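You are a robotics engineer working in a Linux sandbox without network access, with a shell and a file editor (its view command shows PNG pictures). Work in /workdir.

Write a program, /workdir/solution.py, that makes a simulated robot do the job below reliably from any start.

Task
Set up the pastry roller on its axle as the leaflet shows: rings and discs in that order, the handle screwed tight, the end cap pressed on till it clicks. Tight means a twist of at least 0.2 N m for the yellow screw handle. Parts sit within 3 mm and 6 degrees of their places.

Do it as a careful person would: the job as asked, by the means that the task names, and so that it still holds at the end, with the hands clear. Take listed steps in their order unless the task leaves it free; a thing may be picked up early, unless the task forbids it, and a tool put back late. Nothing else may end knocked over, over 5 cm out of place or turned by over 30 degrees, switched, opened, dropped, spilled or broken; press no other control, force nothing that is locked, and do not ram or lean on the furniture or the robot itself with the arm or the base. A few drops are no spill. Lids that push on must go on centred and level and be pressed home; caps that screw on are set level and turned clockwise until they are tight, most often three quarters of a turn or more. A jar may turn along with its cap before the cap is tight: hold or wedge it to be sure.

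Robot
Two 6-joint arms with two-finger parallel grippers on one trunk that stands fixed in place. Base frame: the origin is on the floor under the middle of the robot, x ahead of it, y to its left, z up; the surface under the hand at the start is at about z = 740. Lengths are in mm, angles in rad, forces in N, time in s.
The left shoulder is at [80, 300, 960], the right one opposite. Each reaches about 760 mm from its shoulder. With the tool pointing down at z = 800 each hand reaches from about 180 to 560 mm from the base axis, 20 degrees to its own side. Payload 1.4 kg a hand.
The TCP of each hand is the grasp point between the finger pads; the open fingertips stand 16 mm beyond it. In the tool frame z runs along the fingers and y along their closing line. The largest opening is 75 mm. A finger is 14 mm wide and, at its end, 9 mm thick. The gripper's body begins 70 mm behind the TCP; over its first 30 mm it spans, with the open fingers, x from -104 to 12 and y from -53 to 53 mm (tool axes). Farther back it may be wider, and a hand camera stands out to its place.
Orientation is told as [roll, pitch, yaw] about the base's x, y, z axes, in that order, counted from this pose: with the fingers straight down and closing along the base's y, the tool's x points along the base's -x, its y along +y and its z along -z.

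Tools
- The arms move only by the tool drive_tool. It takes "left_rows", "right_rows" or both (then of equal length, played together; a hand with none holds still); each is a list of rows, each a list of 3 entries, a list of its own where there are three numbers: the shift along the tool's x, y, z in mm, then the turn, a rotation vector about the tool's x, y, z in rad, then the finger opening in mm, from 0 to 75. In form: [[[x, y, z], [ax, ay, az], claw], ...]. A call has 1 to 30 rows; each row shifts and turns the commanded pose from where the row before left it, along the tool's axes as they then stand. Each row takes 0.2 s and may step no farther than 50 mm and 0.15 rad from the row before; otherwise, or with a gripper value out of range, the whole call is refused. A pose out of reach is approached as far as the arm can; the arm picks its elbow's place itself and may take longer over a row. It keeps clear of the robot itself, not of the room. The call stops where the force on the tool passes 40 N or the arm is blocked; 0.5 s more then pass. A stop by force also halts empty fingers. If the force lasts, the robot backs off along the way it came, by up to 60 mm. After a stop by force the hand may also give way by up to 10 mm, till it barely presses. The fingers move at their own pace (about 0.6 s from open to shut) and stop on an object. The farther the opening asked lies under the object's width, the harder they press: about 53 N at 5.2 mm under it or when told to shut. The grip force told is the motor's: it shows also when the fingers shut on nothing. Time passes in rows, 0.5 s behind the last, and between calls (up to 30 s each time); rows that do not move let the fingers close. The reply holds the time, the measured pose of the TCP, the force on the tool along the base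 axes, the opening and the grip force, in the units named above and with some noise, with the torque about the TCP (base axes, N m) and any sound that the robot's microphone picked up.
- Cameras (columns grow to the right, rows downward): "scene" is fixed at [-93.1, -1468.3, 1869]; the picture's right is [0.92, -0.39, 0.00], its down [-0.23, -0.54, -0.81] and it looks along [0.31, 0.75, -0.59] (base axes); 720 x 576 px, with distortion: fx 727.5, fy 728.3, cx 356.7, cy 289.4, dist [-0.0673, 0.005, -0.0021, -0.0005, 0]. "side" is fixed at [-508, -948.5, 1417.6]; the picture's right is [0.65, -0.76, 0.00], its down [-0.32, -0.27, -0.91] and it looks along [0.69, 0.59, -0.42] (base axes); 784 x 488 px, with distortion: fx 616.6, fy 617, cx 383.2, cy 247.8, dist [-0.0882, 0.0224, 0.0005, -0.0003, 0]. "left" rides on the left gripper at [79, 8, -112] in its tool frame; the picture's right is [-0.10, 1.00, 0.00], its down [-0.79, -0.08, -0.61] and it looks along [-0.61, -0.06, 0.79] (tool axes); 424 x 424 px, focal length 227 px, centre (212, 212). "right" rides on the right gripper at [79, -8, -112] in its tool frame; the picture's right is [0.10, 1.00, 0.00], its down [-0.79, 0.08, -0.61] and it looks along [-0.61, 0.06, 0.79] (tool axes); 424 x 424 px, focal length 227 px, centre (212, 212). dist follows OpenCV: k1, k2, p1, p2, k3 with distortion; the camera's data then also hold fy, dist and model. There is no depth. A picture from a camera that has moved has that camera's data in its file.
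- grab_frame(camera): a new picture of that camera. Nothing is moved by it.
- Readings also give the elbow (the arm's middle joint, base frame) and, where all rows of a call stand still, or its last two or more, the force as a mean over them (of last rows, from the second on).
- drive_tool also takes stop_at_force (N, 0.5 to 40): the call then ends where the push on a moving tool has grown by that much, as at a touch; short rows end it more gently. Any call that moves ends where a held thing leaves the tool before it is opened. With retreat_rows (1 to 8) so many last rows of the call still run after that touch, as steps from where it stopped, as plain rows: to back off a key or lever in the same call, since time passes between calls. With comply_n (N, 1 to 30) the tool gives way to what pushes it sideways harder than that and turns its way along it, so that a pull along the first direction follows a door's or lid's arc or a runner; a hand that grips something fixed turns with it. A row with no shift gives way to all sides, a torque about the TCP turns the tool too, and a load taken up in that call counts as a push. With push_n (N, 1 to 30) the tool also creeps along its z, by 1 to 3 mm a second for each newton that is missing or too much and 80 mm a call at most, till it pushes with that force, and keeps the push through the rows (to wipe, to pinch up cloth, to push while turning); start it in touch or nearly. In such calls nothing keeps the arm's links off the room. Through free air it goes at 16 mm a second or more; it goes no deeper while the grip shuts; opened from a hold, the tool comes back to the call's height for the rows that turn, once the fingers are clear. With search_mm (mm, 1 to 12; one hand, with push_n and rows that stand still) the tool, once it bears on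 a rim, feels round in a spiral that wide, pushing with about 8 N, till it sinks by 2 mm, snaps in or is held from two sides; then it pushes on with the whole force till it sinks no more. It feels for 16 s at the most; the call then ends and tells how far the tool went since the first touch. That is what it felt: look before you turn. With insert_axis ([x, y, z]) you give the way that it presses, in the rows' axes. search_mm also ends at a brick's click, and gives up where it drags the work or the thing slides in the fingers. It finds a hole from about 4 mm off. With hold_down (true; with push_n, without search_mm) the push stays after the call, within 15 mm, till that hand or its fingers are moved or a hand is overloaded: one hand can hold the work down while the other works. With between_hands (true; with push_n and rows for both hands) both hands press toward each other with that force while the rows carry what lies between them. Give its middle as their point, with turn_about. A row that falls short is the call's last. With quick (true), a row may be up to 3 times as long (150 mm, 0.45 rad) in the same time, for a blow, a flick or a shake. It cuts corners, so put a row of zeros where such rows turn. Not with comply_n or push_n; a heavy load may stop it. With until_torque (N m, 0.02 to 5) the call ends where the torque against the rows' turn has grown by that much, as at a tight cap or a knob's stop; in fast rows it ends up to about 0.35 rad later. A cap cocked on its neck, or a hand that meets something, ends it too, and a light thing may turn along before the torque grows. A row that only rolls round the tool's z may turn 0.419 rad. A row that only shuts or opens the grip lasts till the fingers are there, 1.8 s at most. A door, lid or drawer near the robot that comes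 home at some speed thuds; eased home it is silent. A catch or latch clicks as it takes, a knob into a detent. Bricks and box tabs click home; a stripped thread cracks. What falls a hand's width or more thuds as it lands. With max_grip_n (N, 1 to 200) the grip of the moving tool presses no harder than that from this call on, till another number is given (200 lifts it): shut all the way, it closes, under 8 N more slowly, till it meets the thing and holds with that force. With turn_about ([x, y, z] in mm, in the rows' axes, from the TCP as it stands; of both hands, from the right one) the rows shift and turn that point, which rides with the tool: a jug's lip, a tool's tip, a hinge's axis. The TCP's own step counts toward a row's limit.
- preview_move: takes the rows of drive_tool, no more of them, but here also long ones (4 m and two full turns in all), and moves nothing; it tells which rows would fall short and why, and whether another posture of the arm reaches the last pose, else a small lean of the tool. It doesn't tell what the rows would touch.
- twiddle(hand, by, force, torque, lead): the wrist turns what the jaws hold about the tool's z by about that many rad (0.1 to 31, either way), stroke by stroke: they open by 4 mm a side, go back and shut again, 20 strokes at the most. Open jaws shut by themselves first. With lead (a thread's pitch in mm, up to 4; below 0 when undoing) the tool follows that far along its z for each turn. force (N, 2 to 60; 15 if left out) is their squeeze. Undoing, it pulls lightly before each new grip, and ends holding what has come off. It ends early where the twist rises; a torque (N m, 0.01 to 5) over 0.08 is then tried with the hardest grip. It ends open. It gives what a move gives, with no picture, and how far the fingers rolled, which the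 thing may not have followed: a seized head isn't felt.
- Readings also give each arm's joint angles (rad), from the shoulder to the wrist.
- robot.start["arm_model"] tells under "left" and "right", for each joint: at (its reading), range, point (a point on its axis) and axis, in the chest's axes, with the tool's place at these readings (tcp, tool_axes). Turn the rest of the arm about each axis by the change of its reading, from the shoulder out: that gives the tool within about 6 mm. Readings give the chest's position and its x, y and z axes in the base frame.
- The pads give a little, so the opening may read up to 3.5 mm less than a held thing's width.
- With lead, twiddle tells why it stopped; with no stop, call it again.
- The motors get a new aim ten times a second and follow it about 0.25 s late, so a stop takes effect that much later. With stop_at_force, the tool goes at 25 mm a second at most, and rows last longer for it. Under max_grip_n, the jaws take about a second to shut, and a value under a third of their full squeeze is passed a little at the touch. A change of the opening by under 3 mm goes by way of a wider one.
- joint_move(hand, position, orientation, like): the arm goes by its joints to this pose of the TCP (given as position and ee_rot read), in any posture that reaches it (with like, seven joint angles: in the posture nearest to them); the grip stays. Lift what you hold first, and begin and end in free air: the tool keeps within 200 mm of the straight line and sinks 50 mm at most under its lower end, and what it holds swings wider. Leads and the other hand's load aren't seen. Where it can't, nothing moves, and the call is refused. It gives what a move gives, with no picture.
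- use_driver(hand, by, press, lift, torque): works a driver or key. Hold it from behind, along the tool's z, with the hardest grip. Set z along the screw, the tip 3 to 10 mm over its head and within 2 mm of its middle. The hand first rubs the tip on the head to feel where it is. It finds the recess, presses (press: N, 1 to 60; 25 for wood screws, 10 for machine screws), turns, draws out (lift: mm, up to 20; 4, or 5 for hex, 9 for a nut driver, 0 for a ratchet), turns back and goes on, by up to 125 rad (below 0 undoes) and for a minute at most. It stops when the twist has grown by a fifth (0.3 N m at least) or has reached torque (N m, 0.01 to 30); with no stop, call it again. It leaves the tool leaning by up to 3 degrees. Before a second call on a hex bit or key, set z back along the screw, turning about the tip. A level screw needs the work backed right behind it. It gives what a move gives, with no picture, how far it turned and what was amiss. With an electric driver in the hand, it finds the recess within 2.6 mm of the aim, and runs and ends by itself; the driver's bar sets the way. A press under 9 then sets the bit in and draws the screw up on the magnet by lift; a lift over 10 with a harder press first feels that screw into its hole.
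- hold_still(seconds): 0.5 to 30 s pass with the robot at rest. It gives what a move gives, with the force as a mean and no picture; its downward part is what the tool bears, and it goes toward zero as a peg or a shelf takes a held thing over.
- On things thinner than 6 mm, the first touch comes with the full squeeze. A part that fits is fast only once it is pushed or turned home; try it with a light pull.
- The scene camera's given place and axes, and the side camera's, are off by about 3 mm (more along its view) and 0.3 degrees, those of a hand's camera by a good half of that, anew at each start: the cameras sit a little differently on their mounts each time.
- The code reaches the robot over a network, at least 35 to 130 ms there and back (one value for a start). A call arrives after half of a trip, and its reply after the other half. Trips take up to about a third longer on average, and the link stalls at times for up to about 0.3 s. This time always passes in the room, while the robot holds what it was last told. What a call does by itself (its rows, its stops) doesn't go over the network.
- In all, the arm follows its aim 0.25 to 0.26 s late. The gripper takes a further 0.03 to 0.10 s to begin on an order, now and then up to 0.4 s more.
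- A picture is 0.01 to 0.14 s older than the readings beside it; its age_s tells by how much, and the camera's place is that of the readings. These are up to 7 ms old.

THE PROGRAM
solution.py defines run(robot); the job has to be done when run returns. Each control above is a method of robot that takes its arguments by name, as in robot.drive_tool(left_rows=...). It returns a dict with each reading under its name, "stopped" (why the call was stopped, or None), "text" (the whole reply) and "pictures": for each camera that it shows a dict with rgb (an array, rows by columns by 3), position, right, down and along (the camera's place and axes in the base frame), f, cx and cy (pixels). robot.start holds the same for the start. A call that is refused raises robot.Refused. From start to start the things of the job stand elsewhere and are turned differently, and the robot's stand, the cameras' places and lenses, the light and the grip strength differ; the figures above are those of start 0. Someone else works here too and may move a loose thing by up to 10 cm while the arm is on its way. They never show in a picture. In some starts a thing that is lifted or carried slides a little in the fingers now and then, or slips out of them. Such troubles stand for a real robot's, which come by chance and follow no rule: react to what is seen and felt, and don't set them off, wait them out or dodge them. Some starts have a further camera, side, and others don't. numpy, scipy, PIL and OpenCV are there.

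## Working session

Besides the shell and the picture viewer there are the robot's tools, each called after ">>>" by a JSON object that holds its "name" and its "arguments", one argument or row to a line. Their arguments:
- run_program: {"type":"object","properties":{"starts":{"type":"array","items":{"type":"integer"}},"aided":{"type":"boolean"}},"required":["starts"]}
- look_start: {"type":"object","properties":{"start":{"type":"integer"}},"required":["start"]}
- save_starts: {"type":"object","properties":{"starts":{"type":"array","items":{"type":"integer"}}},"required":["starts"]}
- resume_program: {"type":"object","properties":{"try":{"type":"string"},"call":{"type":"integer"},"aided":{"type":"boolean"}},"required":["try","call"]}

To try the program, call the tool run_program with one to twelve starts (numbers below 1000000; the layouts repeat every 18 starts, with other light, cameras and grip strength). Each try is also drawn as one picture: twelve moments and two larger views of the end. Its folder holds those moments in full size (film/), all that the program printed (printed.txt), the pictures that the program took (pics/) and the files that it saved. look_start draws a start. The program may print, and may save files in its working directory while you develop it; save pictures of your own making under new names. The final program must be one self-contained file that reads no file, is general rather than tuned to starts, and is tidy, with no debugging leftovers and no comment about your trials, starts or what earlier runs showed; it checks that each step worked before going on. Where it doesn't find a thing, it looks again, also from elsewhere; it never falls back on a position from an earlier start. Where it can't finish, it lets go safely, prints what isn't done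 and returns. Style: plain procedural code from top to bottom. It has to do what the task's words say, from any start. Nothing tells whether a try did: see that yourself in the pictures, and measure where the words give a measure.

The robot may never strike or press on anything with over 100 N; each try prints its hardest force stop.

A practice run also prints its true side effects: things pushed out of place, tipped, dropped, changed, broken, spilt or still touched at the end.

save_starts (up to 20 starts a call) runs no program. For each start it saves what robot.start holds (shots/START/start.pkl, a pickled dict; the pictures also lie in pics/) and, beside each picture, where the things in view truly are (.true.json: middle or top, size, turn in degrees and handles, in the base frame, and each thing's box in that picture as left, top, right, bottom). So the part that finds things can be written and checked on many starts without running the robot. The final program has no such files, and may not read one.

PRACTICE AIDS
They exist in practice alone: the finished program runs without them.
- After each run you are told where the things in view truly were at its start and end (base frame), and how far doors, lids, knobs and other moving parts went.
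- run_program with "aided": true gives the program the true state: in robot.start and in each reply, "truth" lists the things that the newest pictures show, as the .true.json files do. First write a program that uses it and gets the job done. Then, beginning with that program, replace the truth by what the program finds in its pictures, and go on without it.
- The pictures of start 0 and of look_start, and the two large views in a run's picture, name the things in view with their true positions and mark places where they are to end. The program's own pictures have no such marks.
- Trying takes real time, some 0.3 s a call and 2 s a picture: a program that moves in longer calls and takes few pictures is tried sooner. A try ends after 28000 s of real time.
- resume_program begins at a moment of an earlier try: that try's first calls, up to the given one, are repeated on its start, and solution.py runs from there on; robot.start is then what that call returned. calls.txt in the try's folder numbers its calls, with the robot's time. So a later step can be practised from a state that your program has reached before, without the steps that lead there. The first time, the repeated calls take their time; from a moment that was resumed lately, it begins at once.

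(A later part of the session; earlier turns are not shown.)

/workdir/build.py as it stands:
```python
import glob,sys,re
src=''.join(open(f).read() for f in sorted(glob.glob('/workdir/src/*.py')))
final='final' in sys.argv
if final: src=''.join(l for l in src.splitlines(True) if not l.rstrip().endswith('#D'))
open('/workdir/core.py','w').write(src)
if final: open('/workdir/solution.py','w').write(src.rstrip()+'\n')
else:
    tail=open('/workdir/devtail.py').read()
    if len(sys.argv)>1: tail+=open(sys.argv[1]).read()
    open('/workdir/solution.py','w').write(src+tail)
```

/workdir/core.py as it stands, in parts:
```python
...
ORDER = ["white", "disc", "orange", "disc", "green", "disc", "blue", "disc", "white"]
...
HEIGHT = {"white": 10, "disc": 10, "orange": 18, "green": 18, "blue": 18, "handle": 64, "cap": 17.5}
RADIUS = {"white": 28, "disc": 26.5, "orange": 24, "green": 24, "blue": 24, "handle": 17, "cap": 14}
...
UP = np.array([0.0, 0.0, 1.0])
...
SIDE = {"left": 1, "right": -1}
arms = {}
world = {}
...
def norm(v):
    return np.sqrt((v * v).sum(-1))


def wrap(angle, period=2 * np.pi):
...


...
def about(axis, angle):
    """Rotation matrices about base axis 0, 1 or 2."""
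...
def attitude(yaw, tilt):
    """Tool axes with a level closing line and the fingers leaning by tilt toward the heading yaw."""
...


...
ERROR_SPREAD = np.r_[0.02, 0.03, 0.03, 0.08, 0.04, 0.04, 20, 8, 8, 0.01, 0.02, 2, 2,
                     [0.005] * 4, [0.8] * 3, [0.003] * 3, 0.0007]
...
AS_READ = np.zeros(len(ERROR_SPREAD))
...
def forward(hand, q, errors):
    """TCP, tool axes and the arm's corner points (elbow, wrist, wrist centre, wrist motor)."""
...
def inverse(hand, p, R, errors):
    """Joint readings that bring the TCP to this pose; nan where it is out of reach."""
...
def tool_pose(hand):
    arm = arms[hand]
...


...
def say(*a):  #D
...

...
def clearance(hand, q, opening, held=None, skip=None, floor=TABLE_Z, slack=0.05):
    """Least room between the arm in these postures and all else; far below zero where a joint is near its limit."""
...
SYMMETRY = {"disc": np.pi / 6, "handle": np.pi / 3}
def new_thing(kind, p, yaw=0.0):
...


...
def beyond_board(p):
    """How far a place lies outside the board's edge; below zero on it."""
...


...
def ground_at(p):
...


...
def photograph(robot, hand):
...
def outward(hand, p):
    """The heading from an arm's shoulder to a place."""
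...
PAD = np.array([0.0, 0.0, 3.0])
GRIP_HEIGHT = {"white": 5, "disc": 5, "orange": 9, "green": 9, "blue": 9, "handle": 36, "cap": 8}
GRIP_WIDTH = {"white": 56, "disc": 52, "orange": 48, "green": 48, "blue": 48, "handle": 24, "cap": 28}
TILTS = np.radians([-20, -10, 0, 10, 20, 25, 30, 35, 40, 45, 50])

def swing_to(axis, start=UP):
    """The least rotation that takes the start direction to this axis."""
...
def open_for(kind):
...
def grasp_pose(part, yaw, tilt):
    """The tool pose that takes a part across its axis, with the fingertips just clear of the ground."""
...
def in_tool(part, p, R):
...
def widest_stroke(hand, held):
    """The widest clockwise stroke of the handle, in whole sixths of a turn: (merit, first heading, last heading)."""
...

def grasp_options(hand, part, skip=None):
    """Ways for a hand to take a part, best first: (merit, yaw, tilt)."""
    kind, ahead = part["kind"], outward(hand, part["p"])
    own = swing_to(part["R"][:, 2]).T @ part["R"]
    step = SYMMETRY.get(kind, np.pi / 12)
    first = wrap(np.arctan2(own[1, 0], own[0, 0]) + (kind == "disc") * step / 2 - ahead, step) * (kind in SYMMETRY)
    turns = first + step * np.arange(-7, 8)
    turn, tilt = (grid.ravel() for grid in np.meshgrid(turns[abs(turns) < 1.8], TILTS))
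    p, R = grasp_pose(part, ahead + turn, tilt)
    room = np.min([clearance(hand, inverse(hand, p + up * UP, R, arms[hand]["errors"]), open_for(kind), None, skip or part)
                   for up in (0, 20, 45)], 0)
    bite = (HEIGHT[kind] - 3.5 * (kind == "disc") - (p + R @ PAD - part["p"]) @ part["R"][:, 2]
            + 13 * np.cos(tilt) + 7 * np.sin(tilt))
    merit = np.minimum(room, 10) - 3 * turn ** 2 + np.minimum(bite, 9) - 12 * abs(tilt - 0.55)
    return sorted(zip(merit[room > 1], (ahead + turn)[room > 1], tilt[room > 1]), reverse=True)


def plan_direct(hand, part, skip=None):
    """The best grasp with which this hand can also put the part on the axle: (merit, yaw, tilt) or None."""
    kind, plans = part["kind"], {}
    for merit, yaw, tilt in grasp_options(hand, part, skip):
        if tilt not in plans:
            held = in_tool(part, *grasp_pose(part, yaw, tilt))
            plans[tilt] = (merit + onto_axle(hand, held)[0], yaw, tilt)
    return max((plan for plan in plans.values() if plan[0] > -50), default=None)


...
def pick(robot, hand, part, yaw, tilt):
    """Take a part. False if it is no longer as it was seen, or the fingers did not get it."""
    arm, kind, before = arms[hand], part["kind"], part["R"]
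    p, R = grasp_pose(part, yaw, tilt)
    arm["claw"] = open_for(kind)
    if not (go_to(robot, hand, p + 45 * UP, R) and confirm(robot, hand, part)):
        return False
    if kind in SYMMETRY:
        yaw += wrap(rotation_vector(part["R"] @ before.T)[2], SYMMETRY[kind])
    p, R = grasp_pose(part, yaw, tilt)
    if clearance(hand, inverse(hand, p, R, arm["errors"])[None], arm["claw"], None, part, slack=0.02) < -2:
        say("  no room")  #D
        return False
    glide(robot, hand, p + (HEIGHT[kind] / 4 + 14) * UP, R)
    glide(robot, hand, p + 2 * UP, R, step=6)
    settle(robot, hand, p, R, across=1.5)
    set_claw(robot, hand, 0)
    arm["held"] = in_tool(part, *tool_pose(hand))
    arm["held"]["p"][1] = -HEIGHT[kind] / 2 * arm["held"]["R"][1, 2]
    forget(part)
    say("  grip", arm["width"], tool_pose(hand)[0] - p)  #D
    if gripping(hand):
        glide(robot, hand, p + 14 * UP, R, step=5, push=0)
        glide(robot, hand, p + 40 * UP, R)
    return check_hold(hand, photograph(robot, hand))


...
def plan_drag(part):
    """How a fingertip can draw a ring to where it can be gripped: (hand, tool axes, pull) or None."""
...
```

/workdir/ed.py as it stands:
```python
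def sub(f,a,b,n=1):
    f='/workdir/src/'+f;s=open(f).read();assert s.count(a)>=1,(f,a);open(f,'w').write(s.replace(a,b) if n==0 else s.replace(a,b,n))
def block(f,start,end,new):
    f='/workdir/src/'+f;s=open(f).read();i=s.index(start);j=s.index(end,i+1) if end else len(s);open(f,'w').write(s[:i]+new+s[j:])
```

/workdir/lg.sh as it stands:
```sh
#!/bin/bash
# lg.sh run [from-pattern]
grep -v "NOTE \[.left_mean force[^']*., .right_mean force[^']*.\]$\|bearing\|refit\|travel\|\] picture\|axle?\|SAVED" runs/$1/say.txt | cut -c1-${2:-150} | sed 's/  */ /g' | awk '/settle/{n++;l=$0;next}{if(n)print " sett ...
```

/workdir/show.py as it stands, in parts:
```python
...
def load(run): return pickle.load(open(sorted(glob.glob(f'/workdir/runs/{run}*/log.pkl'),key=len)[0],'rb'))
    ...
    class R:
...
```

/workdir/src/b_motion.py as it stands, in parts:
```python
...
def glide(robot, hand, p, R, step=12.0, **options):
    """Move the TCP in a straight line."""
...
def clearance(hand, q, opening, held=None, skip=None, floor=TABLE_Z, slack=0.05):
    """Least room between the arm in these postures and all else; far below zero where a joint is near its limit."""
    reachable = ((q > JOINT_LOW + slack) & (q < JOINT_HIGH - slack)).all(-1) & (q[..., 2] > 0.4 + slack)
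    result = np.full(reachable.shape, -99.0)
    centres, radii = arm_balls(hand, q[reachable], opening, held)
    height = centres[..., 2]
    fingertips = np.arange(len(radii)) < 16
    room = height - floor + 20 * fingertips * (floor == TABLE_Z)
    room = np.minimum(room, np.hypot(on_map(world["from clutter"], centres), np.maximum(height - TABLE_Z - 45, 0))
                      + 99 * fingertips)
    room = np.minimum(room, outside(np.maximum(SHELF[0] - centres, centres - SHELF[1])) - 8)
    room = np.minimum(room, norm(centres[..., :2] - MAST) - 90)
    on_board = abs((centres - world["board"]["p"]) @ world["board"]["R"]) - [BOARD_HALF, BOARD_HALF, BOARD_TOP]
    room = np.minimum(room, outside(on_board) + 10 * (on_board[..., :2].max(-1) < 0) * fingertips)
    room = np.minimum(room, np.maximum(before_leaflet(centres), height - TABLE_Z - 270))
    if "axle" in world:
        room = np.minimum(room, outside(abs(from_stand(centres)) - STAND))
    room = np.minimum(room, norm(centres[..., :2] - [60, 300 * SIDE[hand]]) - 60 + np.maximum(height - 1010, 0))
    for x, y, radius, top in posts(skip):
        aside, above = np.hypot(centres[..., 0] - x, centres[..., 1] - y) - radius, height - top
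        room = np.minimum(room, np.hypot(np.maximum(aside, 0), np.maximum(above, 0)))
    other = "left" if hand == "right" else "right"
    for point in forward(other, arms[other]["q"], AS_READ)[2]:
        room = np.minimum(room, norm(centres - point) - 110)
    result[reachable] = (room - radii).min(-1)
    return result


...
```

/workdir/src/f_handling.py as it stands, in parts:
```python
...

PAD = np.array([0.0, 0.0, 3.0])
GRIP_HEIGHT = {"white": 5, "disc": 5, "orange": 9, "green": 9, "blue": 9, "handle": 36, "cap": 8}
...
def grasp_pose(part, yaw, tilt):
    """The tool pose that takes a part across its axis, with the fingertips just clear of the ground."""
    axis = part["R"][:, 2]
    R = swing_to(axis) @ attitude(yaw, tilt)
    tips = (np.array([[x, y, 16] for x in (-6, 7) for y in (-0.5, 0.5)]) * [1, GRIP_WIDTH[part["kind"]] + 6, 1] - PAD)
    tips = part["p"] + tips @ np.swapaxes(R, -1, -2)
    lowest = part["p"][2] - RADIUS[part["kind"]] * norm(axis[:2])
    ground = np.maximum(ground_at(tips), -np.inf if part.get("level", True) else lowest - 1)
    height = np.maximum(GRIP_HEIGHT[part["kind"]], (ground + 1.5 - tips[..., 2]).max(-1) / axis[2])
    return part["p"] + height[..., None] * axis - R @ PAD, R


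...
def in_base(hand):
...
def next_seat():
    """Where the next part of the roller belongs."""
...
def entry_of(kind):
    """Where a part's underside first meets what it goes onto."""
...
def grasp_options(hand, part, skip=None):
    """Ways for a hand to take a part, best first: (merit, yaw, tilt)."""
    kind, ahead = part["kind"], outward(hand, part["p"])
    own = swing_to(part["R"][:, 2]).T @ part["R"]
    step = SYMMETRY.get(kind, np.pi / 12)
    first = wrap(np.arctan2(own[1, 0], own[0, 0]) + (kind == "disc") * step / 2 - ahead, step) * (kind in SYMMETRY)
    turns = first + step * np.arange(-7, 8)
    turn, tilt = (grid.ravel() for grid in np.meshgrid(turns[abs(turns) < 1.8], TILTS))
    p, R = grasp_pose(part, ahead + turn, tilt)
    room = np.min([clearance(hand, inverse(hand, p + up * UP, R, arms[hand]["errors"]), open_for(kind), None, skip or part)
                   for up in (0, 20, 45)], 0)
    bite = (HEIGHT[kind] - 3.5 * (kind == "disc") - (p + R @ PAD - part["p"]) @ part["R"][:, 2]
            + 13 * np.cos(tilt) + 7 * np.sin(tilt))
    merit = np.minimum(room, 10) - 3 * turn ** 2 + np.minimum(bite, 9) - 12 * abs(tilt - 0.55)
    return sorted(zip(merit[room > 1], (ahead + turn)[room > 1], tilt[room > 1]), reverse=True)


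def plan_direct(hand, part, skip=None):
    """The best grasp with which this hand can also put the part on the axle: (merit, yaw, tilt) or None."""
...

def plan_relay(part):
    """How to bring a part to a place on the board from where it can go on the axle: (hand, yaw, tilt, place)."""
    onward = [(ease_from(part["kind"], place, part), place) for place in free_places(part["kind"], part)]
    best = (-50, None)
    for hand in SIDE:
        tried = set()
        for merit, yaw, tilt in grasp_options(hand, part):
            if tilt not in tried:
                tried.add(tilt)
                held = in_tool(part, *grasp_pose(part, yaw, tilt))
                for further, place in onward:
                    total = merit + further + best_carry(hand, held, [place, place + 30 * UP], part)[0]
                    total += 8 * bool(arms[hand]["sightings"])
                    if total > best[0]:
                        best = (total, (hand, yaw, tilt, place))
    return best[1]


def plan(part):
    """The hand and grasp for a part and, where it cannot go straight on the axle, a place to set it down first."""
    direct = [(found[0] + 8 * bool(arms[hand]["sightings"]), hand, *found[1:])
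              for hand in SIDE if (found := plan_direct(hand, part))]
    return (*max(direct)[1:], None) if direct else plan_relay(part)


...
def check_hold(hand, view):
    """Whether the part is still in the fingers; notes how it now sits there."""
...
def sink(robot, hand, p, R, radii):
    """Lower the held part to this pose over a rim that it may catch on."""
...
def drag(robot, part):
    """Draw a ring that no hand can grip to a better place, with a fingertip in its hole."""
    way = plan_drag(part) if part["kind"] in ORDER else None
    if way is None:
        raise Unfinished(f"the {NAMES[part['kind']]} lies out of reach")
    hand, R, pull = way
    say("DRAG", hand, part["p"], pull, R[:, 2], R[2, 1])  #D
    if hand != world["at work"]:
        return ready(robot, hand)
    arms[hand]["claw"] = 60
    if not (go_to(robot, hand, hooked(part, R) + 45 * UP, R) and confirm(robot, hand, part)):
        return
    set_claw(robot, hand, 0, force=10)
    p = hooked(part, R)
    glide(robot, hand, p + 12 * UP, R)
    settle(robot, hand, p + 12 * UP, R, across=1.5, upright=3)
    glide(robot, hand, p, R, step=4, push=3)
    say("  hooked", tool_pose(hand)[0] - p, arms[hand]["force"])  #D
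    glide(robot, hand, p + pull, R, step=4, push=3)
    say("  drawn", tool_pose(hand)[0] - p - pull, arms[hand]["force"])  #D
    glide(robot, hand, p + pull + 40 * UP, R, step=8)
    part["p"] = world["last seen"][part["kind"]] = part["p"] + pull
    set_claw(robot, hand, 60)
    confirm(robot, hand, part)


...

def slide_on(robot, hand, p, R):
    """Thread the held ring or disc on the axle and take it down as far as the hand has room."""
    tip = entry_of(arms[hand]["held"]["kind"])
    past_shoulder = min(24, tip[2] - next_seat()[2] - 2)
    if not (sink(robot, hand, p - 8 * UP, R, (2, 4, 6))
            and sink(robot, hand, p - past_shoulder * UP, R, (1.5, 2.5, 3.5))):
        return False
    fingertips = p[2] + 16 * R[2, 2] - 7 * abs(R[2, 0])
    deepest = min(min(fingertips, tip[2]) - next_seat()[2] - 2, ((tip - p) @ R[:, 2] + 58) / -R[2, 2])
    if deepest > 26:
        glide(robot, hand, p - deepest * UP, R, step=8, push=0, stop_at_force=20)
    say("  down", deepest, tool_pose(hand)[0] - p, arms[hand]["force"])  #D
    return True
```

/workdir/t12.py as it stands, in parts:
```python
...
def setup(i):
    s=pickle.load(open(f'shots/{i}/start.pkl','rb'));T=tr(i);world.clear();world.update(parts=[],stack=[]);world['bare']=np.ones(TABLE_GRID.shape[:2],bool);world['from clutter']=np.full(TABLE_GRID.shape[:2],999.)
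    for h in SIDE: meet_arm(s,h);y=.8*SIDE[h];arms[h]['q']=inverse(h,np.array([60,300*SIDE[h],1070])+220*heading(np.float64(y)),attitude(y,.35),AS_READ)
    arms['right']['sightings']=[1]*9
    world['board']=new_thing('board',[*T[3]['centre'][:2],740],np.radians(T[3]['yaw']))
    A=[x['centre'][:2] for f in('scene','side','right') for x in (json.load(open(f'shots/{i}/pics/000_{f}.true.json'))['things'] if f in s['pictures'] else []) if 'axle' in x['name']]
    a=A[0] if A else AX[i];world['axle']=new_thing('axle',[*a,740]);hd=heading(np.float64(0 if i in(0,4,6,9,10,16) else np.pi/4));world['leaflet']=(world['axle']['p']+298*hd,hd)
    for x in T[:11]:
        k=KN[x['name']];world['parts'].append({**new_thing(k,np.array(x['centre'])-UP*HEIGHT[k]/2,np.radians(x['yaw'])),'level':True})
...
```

```bash
cd /workdir; ./lg.sh 020_start44 135 | sed -n '/PLAN blue/,$p' | head -70
```

```text
PLAN blue [299.74 12.44 740. ] ('left', np.float64(-2.1848212601720967), np.float64(0.6108652381980153), None)
 seen blue [298.8 12.11 740. ] [-0.95 -0.33 0. ] [0. 0. 1.] 0.84 True [0.91 0.83 0.84]
 settle x5 [ 0.02 -0.2 0.38]
 grip 44.5 [ 0.35 -0.73 0.74]
 hold [10.03 -0.02 16.62] [-0.74 -0.16 -0.18] [ 0.01 -0.01 -0.01] 0.95 0.95 44.5
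 hold [ 9.29 -0.19 16.43] [ 0.52 0.3 -0.26] [-0.01 -0.01 0. ] 0.88 0.88 44.4
 hold [ 9.81 0.11 16.18] [ 0.3 0.14 -0.27] [-0. -0.01 0. ] 0.80 0.80 44.4
 settle x1 [-0.44 -0.34 -0.29]
 sink [-1.08 1.62 -0.49] [ 2.7 -3. 1.4]
 sink [-1.82 0.47 -4.46] [ 2.2 -1.3 0.3]
 down 49.0 [ 0.67 -0.37 -49.89] [-0.5 0.5 0.4]
 on axle blue [ 1.01 -0.35 0.19] [0.01 0.01 1. ] 0.94 1
PLAN disc [262.81 159.26 756. ] ('left', np.float64(-1.5818244516088795), np.float64(0.5235987755982988), None)
 seen disc [262.09 158.99 756. ] [-0.73 -0.27 0. ] [0. 0. 1.] 0.94 True [0.97 0.86 0.94]
 settle x2 [-0.08 0.93 -0.43]
 grip 51.7 [ 1.72 -0.27 -0.32]
 hold [ 4.19 -0.01 9.74] [ 0.27 -0.03 -0.45] [-0.01 0. 0. ] 0.98 0.98 51.7
 hold [ 4.46 -0.05 9.29] [ 0.18 0. -0.19] [ 0. -0. -0.] 0.90 0.90 51.7
 hold [ 4.64 -0.05 9.1 ] [-0.01 -0.02 -0.06] [ 0.01 0. -0. ] 0.84 0.84 51.7
 settle x2 [-0.33 0.55 -0.77]
 sink [ 0.25 -0.36 -2.16] [ 2.9 -2.2 0.6]
 sink [ 0.45 -0.52 0.59] [ 3.2 -3.3 1. ]
 down 23.775246160467304 [ 0.45 -0.52 -23.41] [ 3.2 -3.3 1. ]
 on axle disc [ 0.25 -1.99 -0.18] [-0.02 0.04 1. ] 0.88 1
PLAN white [379.37 31.93 756. ] ('left', np.float64(-0.1746963765791536), np.float64(0.5235987755982988), None)
 seen white [379.84 33. 756. ] [0.47 1.07 0. ] [0. 0. 1.] 0.94 True [0.82 0.66 0.94]
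 settle x2 [ 0. 0.46 -0.15]
 grip 51.3 [1.14 0.05 0.27]
 hold [5.28 0. 9.8 ] [-0.05 -0.51 -1.24] [ 0.01 0. -0. ] 0.72 0.72 51.3
 hold [ 5.23 -0.5 8.55] [ 0.36 0.02 -0.6 ] [ 0. 0. -0.] 0.73 0.73 51.3
 hold [ 5.59 -0.48 7.95] [ 0.25 0.01 -0.4 ] [-0. -0. 0.] 0.78 0.78 51.3
 settle x1 [ 0.17 -0.7 -0.05]
 sink [ 3.28 -2.09 11.04] [ 2.8 -2.9 3.1]
 stir 2 [ 0.95 -2.97 10. ] [ 5. -3.9 4.8]
 stir 4 [-3.51 1.31 -7.12] [ 4.9 -4.7 1.3]
 sink [ 1.04 -0.96 4.64] [ 5.4 -4.5 2.6]
 stir 1.5 [ 1.01 -2.58 3.4 ] [ 2.5 -2. 3. ]
 stir 2.5 [-0.06 -2.98 3.2 ] [ 1.4 -0.6 2.9]
 stir 3.5 [ 0.35 -2.52 2.15] [0. 0.2 2. ]
 hold [ 5.84 -0.47 7.55] [ 0.12 -0.07 -0.17] [-0. 0. 0.] 0.70 0.70 51.2
 hold [ 5.97 -0.55 7.37] [-0.08 0.18 0.46] [ 0.01 0. -0.01] 0.81 0.81 51.2
 settle x3 [ 0.06 0. -0.24]
 sink [-1.47 -1.46 0.58] [0.5 0. 1.7]
PLAN white [443.25 93.66 756. ] ('left', np.float64(-0.49388472125133126), np.float64(0.5235987755982988), None)
 seen white [442.49 85.97 756. ] [-0.76 -7.69 0. ] [0. 0. 1.] 0.96 True [0.72 0.68 0.96]
 settle x2 [-0.11 0.11 0.25]
 grip 51.1 [ 0.47 -0.67 -0.44]
 hold [ 4.62 -0.01 9.37] [ 0.3 -0.33 -0.62] [-0. -0.01 0. ] 0.68 0.68 51.1
 hold [ 4.92 -0.33 8.75] [ 0.23 0.03 -0.35] [ 0.01 0. -0. ] 0.76 0.76 51.2
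 hold [ 5.15 -0.3 8.39] [ 0.11 -0.02 -0.22] [ 0. 0. -0.] 0.75 0.75 51.2
 settle x8 [ 0.44 -0.19 3.43]
 sink [-1.14 -2.03 -4.76] [ 6. -3.9 0.8]
 sink [ 1.73 -2.36 4.19] [ 2.5 -2.4 2.1]
 stir 1.5 [ 1.98 -1.54 1.71] [0.1 0.2 2.9]
 stir 2.5 [ 0.83 -3.35 2.05] [ 3.5 -2.3 5.6]
 stir 3.5 [ 0.88 -3.09 1.75] [ 3.7 -2.9 5.7]
 hold [ 5.26 -0.33 8.17] [0.16 0.04 0.01] [-0. -0. 0.] 0.73 0.73 51.2
 hold [ 5.42 -0.28 8.18] [-0.11 0.01 0.22] [ 0. 0. -0.] 0.74 0.74 51.2
 settle x8 [ 3.88 -2.02 3.98]
 sink [ 6.17 -3.55 13.75] [-4.7 3.3 21. ]
 stir 2 [ 7.33 -3.27 15.39] [ 0.6 0.8 10.9]
 stir 4 [ 8.15 -3.39 15.01] [ 0.7 0.4 12.7]
PLAN white [443.25 93.66 756. ] ('left', np.float64(-0.49388472125133126), np.float64(0.5235987755982988), None)
 seen white [477.19 91.44 748. ] [33.94 -2.22 -8. ] [0. 0. 1.] 0.52 True [0.36 0.45 0.52]
PLAN white [471.54 97.02 758.43] ('left', np.float64(0.06538164833320714), np.float64(0.5235987755982988), None)
 seen white [470.37 97.48 757.1 ] [-1.17 0.46 -1.33] [0.18 0. 0.98] 0.62 False [0.88 0.62]
PLAN white [470.37 97.48 757.1 ] ('left', np.float64(0.0651625327292722), np.float64(0.5235987755982988), None)
 seen white [470.37 96.41 757.3 ] [-0.01 -1.06 0.2 ] [0.16 0.01 0.99] 0.49 False [0.82 0.49 0.32]
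 SEARCH white [470.37 97.48 757.1 ]
 SEARCH white [468. 108. 748.]
```

```bash
cd /workdir; ./lg.sh 020_start43 135 | sed -n '/PLAN orange/,$p' | grep -v "^ sink\|^ settle\|^ down\|^ File\|^ \^" | head -70; ./lg.sh 020_start41 135 | sed -n '/PLAN handle/,$p' | head -3;  ./lg.sh 020_start41 135 | grep -A7 "^DRAG"
```

```text
PLAN orange [716.06 -41.43 740. ] None
DRAG right [716.06 -41.43 740. ] [-60.68 44.08 0. ] [ 0.79 0.18 -0.59] -0.45598160322294007
 seen orange [717.75 -40.63 740. ] [1.69 0.8 0. ] [0. 0. 1.] 0.94 True [0.94 0.81 0.94]
 hooked [ 4.66 3.8 10.76] [1.2 1.5 3.1]
 drawn [10.83 0.25 12.11] [4.7 2.7 3. ]
 seen orange [655.27 -3.5 742.32] [-1.8 -6.95 2.32] [0.04 0.01 1. ] 0.82 False [0.89 0.82 0.81]
PLAN orange [655.27 -3.5 742.32] ('right', np.float64(0.4621194688018075), np.float64(0.7853981633974483), None)
 seen orange [658.23 -1.43 740. ] [ 2.96 2.07 -2.32] [0. 0. 1.] 0.91 True [0.87 0.8 0.91]
 grip 45.9 [0.8 1.46 0.03]
 hold [12.17 -0.01 13.01] [ 0.23 0.35 -1.34] [-0.01 -0. 0.01] 0.89 0.89 45.9
 hold [12.4 0.34 11.67] [ 0.54 -0.3 -1.07] [-0. 0. 0.] 0.88 0.88 45.9
 hold [12.94 0.04 10.59] [ 0.39 -0.04 -0.57] [-0. 0. 0.] 0.89 0.89 45.9
 on axle orange [-0.92 -0.88 0.45] [0.03 0.03 1. ] 0.98 1
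PLAN disc [305.96 35.41 756. ] ('right', np.float64(1.499521378692498), np.float64(0.5235987755982988), None)
 seen disc [306.4 35.21 756. ] [ 0.43 -0.19 0. ] [0. 0. 1.] 0.98 True [1. 0.87 0.98]
 grip 51.6 [-0.03 2.04 0.56]
 hold [ 6.26 -0.01 9.56] [-1.37 -0.07 -1.32] [-0.01 -0. 0. ] 0.97 0.97 51.6
 hold [ 4.89 -0.08 8.24] [-0.16 0.14 0.13] [-0. -0. 0.] 0.96 0.96 51.6
 hold [4.73 0.06 8.37] [-0.05 0.02 0.08] [ 0. -0. -0.] 0.95 0.95 51.6
 on axle disc [ 0.6 -0.37 -0.32] [-0. 0. 1.] 0.98 1
PLAN green [584.7 -75.19 740. ] None
DRAG left [584.7 -75.19 740. ] [17.63 24.27 0. ] [ 0.39 -0.51 -0.76] 7.152253092420526e-17
PLAN green [587.66 -74.7 740. ] None
DRAG left [587.66 -74.7 740. ] [ 9.27 28.53 0. ] [ 0.31 -0.56 -0.76] 7.152253092420526e-17
 seen green [586.46 -72.82 740. ] [-1.21 1.88 0. ] [0. 0. 1.] 0.89 True [0.89 0.78 0.89]
 hooked [ 4.58 -2.48 5.05] [-6. 3.7 4.2]
 drawn [ 3.7 -11.96 5.47] [ 1. -1.2 1.9]
 seen green [597.31 -59.01 740. ] [ 1.59 -14.72 0. ] [0. 0. 1.] 0.97 True [0.99 0.87 0.97]
PLAN green [597.31 -59.01 740. ] ('left', np.float64(-0.3272288051580203), np.float64(0.6981317007977318), array([363.34, -28.71, 756.
 seen green [596.52 -57.73 740. ] [-0.79 1.27 0. ] [0. 0. 1.] 0.96 True [0.96 0.84 0.96]
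 grip 46.7 [-0.89 -0.85 -1.5 ]
 hold [ 8.83 -0. 14.46] [ 1.09 -0.2 0.59] [-0.03 0. 0.03] 0.75 0.86 46.7
 hold [ 9.92 -0.2 15.05] [-0.01 0.04 0.03] [-0. -0. 0.] 0.87 0.87 46.7
 hold [ 9.91 -0.16 15.08] [ 0.07 0.03 -0.13] [-0. 0. 0.] 0.87 0.87 46.7
PLAN green [363.34 -28.71 756. ] ('left', np.float64(-0.3019049225115741), np.float64(0.5235987755982988), array([420.05, -93.36, 756.
 seen green [364.06 -27.62 756. ] [0.72 1.08 0. ] [0. 0. 1.] 0.96 True [0.95 0.84 0.96]
 grip 45.2 [ 0.7 -0.76 0.13]
 hold [ 5.4 0.01 10.42] [ 1.23 -0.13 0.67] [-0.05 -0. 0.03] 0.76 0.84 45.2
 hold [ 6.63 -0.12 11.1 ] [ 0.28 -0.26 -0.27] [-0. 0.02 0. ] 0.82 0.82 45.2
 hold [ 6.91 -0.38 10.83] [-0.15 -0.02 0.12] [-0. 0. 0.] 0.84 0.84 45.2
PLAN green [420.05 -93.36 756. ] None
Traceback (most recent call last):
<run_path>.Unfinished: the green ring lies out of reach

calls 216 real 536.6385126113892 cpu 102.397137482
PLAN handle [591.63 -87.39 740. ] None
Traceback (most recent call last):
 File "solution.py", line 1761, in run
DRAG left [667.86 -41.44 740. ] [-44.08 60.68 0. ] [ 0.46 -0.66 -0.59] 0.23864973672275833
PLAN green [667.51 -42.76 740. ] None
DRAG left [667.51 -42.76 740. ] [-44.08 60.68 0. ] [ 0.46 -0.66 -0.59] 0.23864973672275833
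 seen green [668.96 -43.25 740. ] [ 1.45 -0.49 0. ] [0. 0. 1.] 0.88 True [0.93 0.82 0.88]
 settle x2 [0.32 0.35 0.81]
 hooked [ 2.48 -1.86 7.79] [-3.4 1.8 3.7]
 drawn [ 7.25 -8.31 9.02] [ 3.3 -2.2 3.2]
 seen green [627.12 10.3 740. ] [ 2.24 -7.12 0. ] [0. 0. 1.] 0.91 True [0.96 0.83 0.91]
PLAN green [627.12 10.3 740. ] ('left', np.float64(-0.7340735755885162), np.float64(0.6981317007977318), None)
 seen green [626.5 11.61 740. ] [-0.62 1.31 0. ] [0. 0. 1.] 0.97 True [0.95 0.84 0.97]
```

```bash
cd /workdir; python3 - <<'E'
from ed import *
f='f_handling.py'
sub(f,'PAD = np.array([0.0, 0.0, 3.0])','PAD = np.array([0.0, 0.0, 5.0])')
sub(f,'''    ground = np.maximum(ground_at(tips), -np.inf if part.get("level", True) else lowest - 1)
''','''    # Fingertips that reach under a white ring would pinch the disc that it is put on.
    ground = np.maximum(ground_at(tips), lowest - (3 if part["kind"] == "white" else 8 if part.get("level", True) else 1))
''')
sub(f,'''            + 13 * np.cos(tilt) + 7 * np.sin(tilt))''','''            + 11 * np.cos(tilt) + 7 * np.sin(tilt))''')
block(f,'def slide_on(',None,'''def slide_on(robot, hand, p, R):
    """Thread the held ring or disc on the axle and take it down as far as the hand has room. True once it is on."""
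    tip, seat = entry_of(arms[hand]["held"]["kind"]), next_seat()
    if not sink(robot, hand, p - 8 * UP, R, (2, 4, 6)):
        return False
    if not sink(robot, hand, p - min(24, tip[2] - seat[2] - 1) * UP, R, (1.5, 2.5, 3.5)):
        return check_hold(hand, photograph(robot, hand)) and in_base(hand)["p"][2] < tip[2] - 11
    fingertips = p[2] + 16 * R[2, 2] - 7 * abs(R[2, 0])
    deepest = min(min(fingertips, tip[2]) - seat[2] - 2, ((tip - p) @ R[:, 2] + 58) / -R[2, 2])
    if deepest > 26:
        glide(robot, hand, p - deepest * UP, R, step=8, push=0, stop_at_force=20)
    say("  down", deepest, tool_pose(hand)[0] - p, arms[hand]["force"])  #D
    return True
''')
sub(f,'''    direct = [(found[0] + 8 * bool(arms[hand]["sightings"]), hand, *found[1:])
              for hand in SIDE if (found := plan_direct(hand, part))]''','''    direct = [(found[0] + readiness(hand), hand, *found[1:]) for hand in SIDE if (found := plan_direct(hand, part))]''')
sub(f,'''                    total += 8 * bool(arms[hand]["sightings"])
''','''                    total += readiness(hand)
''')
sub(f,'def plan_relay(','''def readiness(hand):
    """The merit of using a hand that is calibrated, or already at work."""
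    return 8 * bool(arms[hand]["sightings"]) + 2 * (hand == world["at work"])


def plan_relay(''')
sub('b_motion.py','''    for point in forward(other, arms[other]["q"], AS_READ)[2]:
        room = np.minimum(room, norm(centres - point) - 110)
''','''    if other != world["at work"]:  # else it is parked before this arm moves
        for point in forward(other, arms[other]["q"], AS_READ)[2]:
            room = np.minimum(room, norm(centres - point) - 110)
''')
E
python3 build.py; sed -i "s/world.update(parts=\[\],stack=\[\]);/world.update(parts=[],stack=[]);world['at work']='right';/" t12.py
cat > t35.py <<'E'
from show import *
for run,k in (('020_start41','handle'),('020_start43','green')):
    L=load(run);a,w=L['state'];arms.update(a);world.update(w)
    p=[p for p in world['parts'] if p['kind']==k][0];print(run,world['at work'],p['p'],plan(p))
    for h in SIDE: print(h,grasp_options(h,p)[:2])
E
python3 t35.py; for r in 38 37 35; do grep "^PLAN\|^DRAG\|SEARCH" runs/020_start$r/say.txt | sed -e "s/np.float64//g" | awk '{printf "%s ", ($1=="PLAN") ? $2 ":" (/left/?"L":(/right/?"R":"-")) (/array/?"*":"") : $1}'; echo; done; grep -c stroke runs/020_start3[578]/say.txt;  grep -h "twist\|thread\|NOTE" runs/020_start*/say.txt | cut -c1-150 | sed 's/  */ /g'
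```

```text
020_start41 left [591.63 -87.39 740.  ] None
left []
right []
020_start43 left [420.05 -93.36 756.  ] ('right', np.float64(-0.002583412027944876), np.float64(0.5235987755982988), None)
left [(np.float64(17.860718273755474), np.float64(-0.3059834601638107), np.float64(0.5235987755982988)), (np.float64(17.447150108199708), np.float64(-0.3059834601638107), np.float64(0.6108652381980153))]
right [(np.float64(17.860718273755474), np.float64(-0.002583412027944876), np.float64(0.5235987755982988)), (np.float64(17.447150108199708), np.float64(1.0446141391686528), np.float64(0.6108652381980153))]
white:R disc:R orange:- DRAG orange:R disc:R green:R disc:R blue:R disc:R white:R handle:L* handle:L handle:L cap:R* cap:R cap:R 
white:R disc:R orange:L* orange:L disc:L green:L disc:L blue:L blue:L disc:L white:L handle:L SEARCH cap:L 
white:R disc:R orange:L* orange:L orange:L disc:L green:L* green:L disc:L blue:L disc:L* disc:L white:L handle:L cap:L 
runs/020_start35/say.txt:35
runs/020_start37/say.txt:35
runs/020_start38/say.txt:35
 thread False [-0.5 -1.18 -5.78] [-2.7 1.4 1.2] [-0.04 0.05 0.04]
 [567] NOTE ['stopped in row 8 (left hand): the torque grew by the amount asked; the commanded pose is now the measured one']
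 twist 0.21999999999999997 0.07
 [570] NOTE ['stopped in row 3 (left hand): the torque grew by the amount asked; the commanded pose is now the measured one']
 twist 0.41 0.07
 [598] NOTE ['heard: snap']
 thread False [-1.29 -2.22 -6.88] [-0.1 0.1 0.8] [-0.02 0.03 0.09]
 [568] NOTE ['stopped in row 7 (left hand): the torque grew by the amount asked; the commanded pose is now the measured one']
 twist 0.19 0.08
 [571] NOTE ['stopped in row 4 (left hand): the torque grew by the amount asked; the commanded pose is now the measured one']
 twist 0.44 0.08
 [605] NOTE ['heard: snap']
 thread False [-0.07 -4.02 -1.33] [-2.9 2. 1.1] [-0.02 -0.01 0.04]
 thread False [-0.25 -1.6 -6.25] [-4.2 1.1 -0.7] [0.06 0.04 0.06]
 [556] NOTE ['stopped in row 7 (left hand): the torque grew by the amount asked; the commanded pose is now the measured one']
 twist 0.36 0.07
 [615] NOTE ['heard: snap']
```

```bash
cd /workdir; cat > t35.py <<'E'
from show import *
import core
L=load('020_start41');a,w=L['state'];arms.update(a);world.update(w)
p=[p for p in world['parts'] if p['kind']=='handle'][0];print(p['p'],world['axle']['p'],np.arctan2(p['R'][1,0],p['R'][0,0]),[(x['kind'],x['p']) for x in world['parts']])
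for h in SIDE:
    print(h,arms[h]['errors'][:13],outward(h,p['p']))
    for gh in (36,46):
      GRIP_HEIGHT['handle']=gh
      for tilt in np.radians([20,30,40,50,60,70]):
        yaw=outward(h,p['p'])+np.radians(np.arange(-90,91,10));P,R=grasp_pose(p,yaw,tilt+0*yaw)
        room=np.min([clearance(h,inverse(h,P+up*UP,R,arms[h]['errors']),44,None,p) for up in (0,20,45)],0)
        print(gh,int(np.degrees(tilt)+.5),' '.join('%3d'%r if r>-99 else '  .' for r in room))
    own=np.arctan2(p['R'][1,0],p['R'][0,0]);print('flats at',np.degrees(wrap(own-outward(h,p['p']),np.pi/3)))
E
python3 t35.py
```

```text
[591.63 -87.39 740.  ] [504.4  -99.95 740.  ] 0.6516110215312666 [('cap', array([539.85, 222.34, 740.  ])), ('handle', array([591.63, -87.39, 740.  ]))]
left [-0.    0.   -0.01  0.05  0.03 -0.05  0.03 -7.01 -8.42 -0.   -0.01 -0.89 -0.14] -0.6297141926967438
36 20   .   .   .   .   .   .   .   .   .   .   .   .   .   .   .   .   .   .   .
36 30   .   .   .   .   .   .   .   .   .   .   .   .   .   .   .   .   .   .   .
36 40   .   .   .   .   .   .   .   .   .   .   .   .   .   .   .   .   .   .   .
36 50   .   .   .   .   .   .   1  -4 -12 -18 -18 -23 -38   .   .   .   .   .   .
36 60   .   .   .   .   .   6   2  -4 -12 -18 -18 -24 -33 -33   .   .   .   .   .
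36 70   .   .   .   . -18 -18 -18 -18 -18 -18 -18 -18 -33 -33 -33   .   .   .   .
46 20   .   .   .   .   .   .   .   .   .   .   .   .   .   .   .   .   .   .   .
46 30   .   .   .   .   .   .   .   .   .   .   .   .   .   .   .   .   .   .   .
46 40   .   .   .   .   .   .   .   .   .   .   .   .   .   .   .   .   .   .   .
46 50   .   .   .   .   .   .   1  -4 -12 -18 -18 -23 -38   .   .   .   .   .   .
46 60   .   .   .   .   .  10   2  -4 -12 -18 -18 -24 -33 -33   .   .   .   .   .
46 70   .   .   .   .  -8  -8  -8  -8 -12 -18 -18 -18 -33 -33 -33   .   .   .   .
flats at 13.414526958961048
right [ 0.01  0.01  0.   -0.02  0.   -0.07 -4.92 -3.24  0.36 -0.   -0.02  0.92  0.08] 0.38044010817447144
36 20   .   .   .   .   .   .   .   .   .   .   .   .   .   .   .   .   .   .   .
36 30   .   .   .   .   .  -9 -12 -14 -14 -13  -9 -13 -14 -11   .   .   .   .   .
36 40   .   .   . -18 -18 -24 -30 -33 -33 -32 -27 -18 -18 -13  -4   1   .   .   .
36 50   .   .   . -18 -18 -21 -36 -38 -38 -38 -24 -18 -18 -13  -4   1   .   .   .
36 60   .   .   . -18 -18 -21 -33 -33 -33 -33 -25 -18 -18 -12  -4   1   .   .   .
36 70   .   . -18 -18 -18 -18 -30 -33 -33 -33 -19 -18 -18 -18 -18 -18 -18   .   .
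46 20   .   .   .   .   .   .   .   .   .   .   .   .   .   .   .   .   .   .   .
46 30   .   .   .   .   .  -9 -11 -11 -11  -9  -7 -13 -14 -11   .   .   .   .   .
46 40   .   .   . -18 -18 -18 -27 -27 -28 -27 -21 -18 -18 -13  -4   1   .   .   .
46 50   .   .   . -18 -18 -21 -35 -36 -36 -36 -24 -18 -18 -12  -4   1   .   .   .
46 60   .   .   . -18 -18 -21 -33 -33 -33 -33 -25 -18 -18 -12  -4   1   .   .   .
46 70   .   .  -9 -18 -18 -18 -30 -33 -33 -33 -19 -18 -18 -12  -8  -8  -8   .   .
flats at 15.536948862052082
```

```bash
cd /workdir; python3 - <<'E'
from ed import *
f='f_handling.py'
sub(f,'TILTS = np.radians([-20, -10, 0, 10, 20, 25, 30, 35, 40, 45, 50])','TILTS = np.radians([-20, -10, 0, 10, 20, 25, 30, 35, 40, 45, 50, 55, 60])')
block(f,'def grasp_options(','def plan_direct','''def grasp_options(hand, part, skip=None):
    """Ways for a hand to take a part, best first: (merit, yaw, tilt).

    A disc is taken between two lobes. The handle is best taken on its flats, but the fingers can turn it there.
    """
    kind, ahead = part["kind"], outward(hand, part["p"])
    own = swing_to(part["R"][:, 2]).T @ part["R"]
    square = np.arctan2(own[1, 0], own[0, 0]) + (kind == "disc") * np.pi / 12 - ahead
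    step = np.pi / 6 if kind == "disc" else np.pi / 18
    turns = wrap(square, step) * (kind in SYMMETRY) + step * np.arange(-10, 11)
    askew = abs(wrap(turns - square, np.pi / 3)) * (kind == "handle")
    usable = (abs(turns) < 1.8) & (askew < 0.4)
    turn, askew, tilt = np.array([[*pair, tilt] for pair in zip(turns[usable], askew[usable]) for tilt in TILTS]).T
    p, R = grasp_pose(part, ahead + turn, tilt)
    postures = inverse(hand, p + np.multiply.outer([0, 20, 45], UP)[:, None], np.array([R] * 3), arms[hand]["errors"])
    room = clearance(hand, postures, open_for(kind), None, skip or part).min(0)
    bite = (HEIGHT[kind] - 3.5 * (kind == "disc") - (p + R @ PAD - part["p"]) @ part["R"][:, 2]
            + 11 * np.cos(tilt) + 7 * np.sin(tilt))
    merit = np.minimum(room, 10) - 3 * turn ** 2 + np.minimum(bite, 9) - 12 * abs(tilt - 0.55) - 25 * askew
    return sorted(zip(merit[room > 1], (ahead + turn)[room > 1], tilt[room > 1]), reverse=True)


''')
sub(f,'''    arm["held"] = in_tool(part, *tool_pose(hand))
    arm["held"]["p"][1] = -HEIGHT[kind] / 2 * arm["held"]["R"][1, 2]
''','''    held = arm["held"] = in_tool(part, *tool_pose(hand))
    held["p"][1] = -HEIGHT[kind] / 2 * held["R"][1, 2]
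    if kind == "handle":
        held["R"] = held["R"] @ about(2, -wrap(np.arctan2(held["R"][1, 0], held["R"][1, 1]), np.pi / 3))
''')
E
python3 build.py; cat > t36.py <<'E'
# planning stress test: loose parts permuted, arm errors drawn
from t12 import *
import core
def simulate(i,shift,seed):
    setup(i);g=np.random.default_rng(seed)
    for h in SIDE:
        e=np.zeros(len(ERROR_SPREAD));e[:6]=g.normal(0,1,6)*ERROR_SPREAD[:6]*.6;e[6:9]=g.normal(0,5,3);arms[h]['errors']=e
    loose=[p for p in world['parts'] if p['kind'] not in('white','disc')];P=[p['p'].copy() for p in loose]
    for k,p in enumerate(loose): p['p']=np.r_[P[(k+shift)%5][:2],740];p['R']=about(2,g.uniform(0,6))
    for p in loose:
        if beyond_board(p['p'])<RADIUS[p['kind']]-3: p['p'][2]=748
    world['wanted']=ORDER+['handle','cap'];o=[]
    for k in ORDER+['handle','cap']:
        for step in range(6):
            C=[(plan(p),p) for p in world['parts'] if p['kind']==k];C.sort(key=lambda c:(c[0] is None,c[0] is not None and c[0][3] is not None));pl,p=C[0]
            if pl is None:
                d=plan_drag(p) if k in ORDER else None
                if d is None: o.append('FAIL-%s%s'%(k,np.round(p['p'][:2])));break
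                o.append('drag'+d[0][0].upper());p['p']=p['p']+d[2];world['at work']=d[0];arms[d[0]]['sightings']=[1]*9;continue
            h=pl[0];world['at work']=h;arms[h]['sightings']=[1]*9
            s=''
            if k=='handle' and pl[3] is None: _,a,b=widest_stroke(h,in_tool(p,*grasp_pose(p,*pl[1:3])));s='/%d'%round(np.degrees(a-b))
            o.append(k[0]+h[0].upper()+'%d'%round(np.degrees(pl[2]))+('' if pl[3] is None else '*')+s)
            if pl[3] is None: break
            p['p']=pl[3];p['R']=np.eye(3)
        else: o.append('FAIL-loop')
        world['parts']=[x for x in world['parts'] if x is not p];world['stack'].append(new_thing(k,next_seat()))
    return o
if __name__=='__main__':
  for sh in map(int,sys.argv[1].split(',')):
    for i in range(18):
        o=simulate(i,sh,i+100*sh+int(sys.argv[2]));print(sh,i,*[x for x in o if 'FAIL' in x or 'drag' in x or '*' in x or '/' in x],flush=True)
E
python3 - <<'E'
from core import *
R=attitude(0.3,0.6);part=new_thing('handle',[0,0,0],0.3+0.25);h=in_tool(part,np.zeros(3),R)
print(h['R'][1]);print((h['R'] @ about(2, -wrap(np.arctan2(h["R"][1, 0], h["R"][1, 1]), np.pi / 3)))[1])
E
(python3 t36.py 0,1,2 0 > v/o1.txt 2>&1 &); python3 t36.py 3,4,0 1 > v/o2.txt 2>&1; sleep 30; cat v/o1.txt v/o2.txt | grep -v "^[0-9] [0-9]* h[LR][0-9]*/120$"
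```

```text
[0.25 0.97 0.  ]
[-0.  1.  0.]
0 2 dragR hR50/120
0 5 dragL hR50/120
0 7 dragR dragL hL30* hR50/120
0 15 dL-10* hR45/120
0 17 gL-20* dL-10* hR35/120
1 2 hR55/120 FAIL-cap[716. -43.]
1 5 hL50/60
1 7 dragL bL30* hR50/120 FAIL-cap[710. -29.]
1 8 dragR hL45/60
1 15 dL-10* hR45/120
1 17 oL-20* dL-10* hL45/120
2 5 hR50/120 FAIL-cap[672. -44.]
2 7 gL30* FAIL-handle[710. -29.] FAIL-cap[581. -67.]
2 8 dragR hL60/120
2 15 dL-10* hL55/120
2 16 hR25/120 cR10*
2 17 dL-10* hL40/120 cL-20*
3 2 FAIL-blue[716. -43.] hR40/120
3 7 oL30* dragL hR55/120
3 8 dragR hR45/120
3 15 dL-10* hR40/120
3 17 dL-10* hR55/120
4 2 dragR hR50/120
4 7 dragR gL40* dragL hR45/120 cL30*
4 15 dL-10* hL40/120
4 17 bL-20* dL-10* hL45/120
0 2 dragR hR55/120
0 5 dragL hR55/120
0 7 dragR dragL hL30* hR45/120
0 15 dL-10* hR50/120
0 17 gL-20* dL-10* hR35/120
```

```bash
cd /workdir; python3 - <<'E'
from ed import *
sub('f_handling.py','way = plan_drag(part) if part["kind"] in ORDER else None','way = plan_drag(part) if part["kind"] != "handle" else None')
E
cat > ev.py <<'E'
# notable events in the logs of a run
import re,sys,glob,numpy as np
def vecs(l): return [np.array(x.split(),float) for x in re.findall(r'\[([-\d\.e\+ ]+)\]',l)]
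for f in sorted(glob.glob('/workdir/runs/%s*/say.txt'%sys.argv[1])):
    out=[];kind='';n=0;stir=0;fresh=False
    for l in open(f):
        m=re.match(r' \[(\d+)\]',l)
        if m: n=int(m.group(1))
        if l.startswith('PLAN'): kind=l.split()[1];out.append(kind[0]+('L' if 'left' in l else 'R' if 'right' in l else '-')+('*' if 'array' in l else ''))
        elif l.startswith('  grip'): fresh=True
        elif l.startswith('  hold'):
            v=vecs(l);sc=float(l.split(']')[-1].split()[1])
            if np.linalg.norm(v[1])>3 or np.linalg.norm(v[2])>.09 or sc<.6: out.append('<%d %s %.0fmm %.2frad %.2f>'%(n,'gripoff' if fresh else 'slid',np.linalg.norm(v[1]),np.linalg.norm(v[2]),sc))
            fresh=False
        elif l.startswith('  seen'):
            v=vecs(l);sc=float(l.split(']')[3].split()[0])
            if np.linalg.norm(v[1])>6 or sc<.7: out.append('<%d seen %.0fmm %.2f>'%(n,np.linalg.norm(v[1]),sc))
        elif l.startswith('  on axle'):
            v=vecs(l);sc=float(l.split(']')[2].split()[0])
            if np.linalg.norm(v[0])>2.6 or sc<.65: out.append('<%d axle %s %.2f>'%(n,v[0].round(0),sc))
        elif l.startswith('  stir'): out.append('s')
        elif l.startswith('  thread'): out.append('thr%.0f'%vecs(l)[0][2])
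        elif l.startswith('  twist'): out.append('T%.2f'%float(l.split()[1]))
        elif l.startswith('  press') and 'snap' in l: out.append('snap'+l.split()[1])
        elif 'SEARCH' in l: out.append('SEARCH-'+l.split()[1])
        elif l.startswith('DRAG'): out.append('DRAG')
        elif 'NO WAY' in l or 'no room' in l: out.append('<%d %s>'%(n,l.strip()[:7]))
        elif 'NOTE' in l and 'snap' not in l and 'torque grew' not in l: out.append('<%s>'%l.strip()[:130])
        elif l.startswith('calls'): out.append('| '+' '.join(x[:4] for x in l.split()))
    print(f.split('/')[-2],*out)
E
python3 ev.py 020
```

```text
020_start35 wR dR oL* oL s s s oL dL gL* gL s s dL bL dL* dL wL hL thr-6 T0.22 T0.41 cL snap15 | call 606 real 1624 cpu 100.
020_start37 wR s dR <67 gripoff 4mm 0.04rad 0.76> oL* oL s dL gL <183 gripoff 8mm 0.02rad 0.79> dL <226 axle [-2. -2.  1.] 0.88> bL bL dL <305 axle [-2. -2. -0.] 0.84> wL s hL thr-7 T0.19 T0.44 SEARCH-cap cL snap20 | call 613 real 1668 cpu 101.
020_start38 wR dR o- DRAG <86 seen 7mm 0.82> oR <97 gripoff 4mm 0.07rad 0.90> dR s gR s dR bR <198 gripoff 4mm 0.17rad 0.82> dR s wR hL* hL s s thr-1 <306 slid 7mm 0.05rad 0.84> hL s thr-6 T0.36 cR* cR <574 gripoff 6mm 0.06rad 0.78> s s cR snap15 | call 623 real 1740 cpu 107.
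020_start41 wR s dR <58 gripoff 4mm 0.02rad 0.88> oR dR <105 gripoff 5mm 0.02rad 0.76> s g- DRAG g- DRAG <159 seen 7mm 0.91> gL dL bL dL s wL h- | call 282 real 699. cpu 107.
020_start43 SEARCH-white wR dR o- DRAG <95 seen 8mm 0.82> oR dR g- DRAG g- DRAG <175 seen 15mm 0.97> gL* gL* g- | call 216 real 536. cpu 102.
020_start44 wR <35 gripoff 6mm 0.39rad 0.88> <39 slid 3mm 0.34rad 0.76> s s s <49 slid 2mm 0.34rad 0.84> <51 slid 3mm 0.21rad 0.71> wR dR <84 seen 8mm 0.98> <84 no room> dR <96 gripoff 7mm 0.01rad 0.87> oL* oL <148 gripoff 3mm 0.03rad 0.83> dL gL <206 gripoff 5mm 0.03rad 0.82> dL bL dL wL s s s s s wL <324 seen 8mm 0.96> s s s s s wL <371 seen 35mm 0.52> wL <373 seen 2mm 0.62> wL <375 seen 1mm 0.49> SEARCH-white SEARCH-white SEARCH-white SEARCH-white SEARCH-white SEARCH-white SEARCH-white SEARCH-white SEARCH-white SEARCH-white SEARCH-white SEARCH-white SEARCH-white SEARCH-white SEARCH-white SEARCH-white SEARCH-white SEARCH-white SEARCH-white SEARCH-white SEARCH-white SEARCH-white | call 428 real 1076 cpu 125.
```

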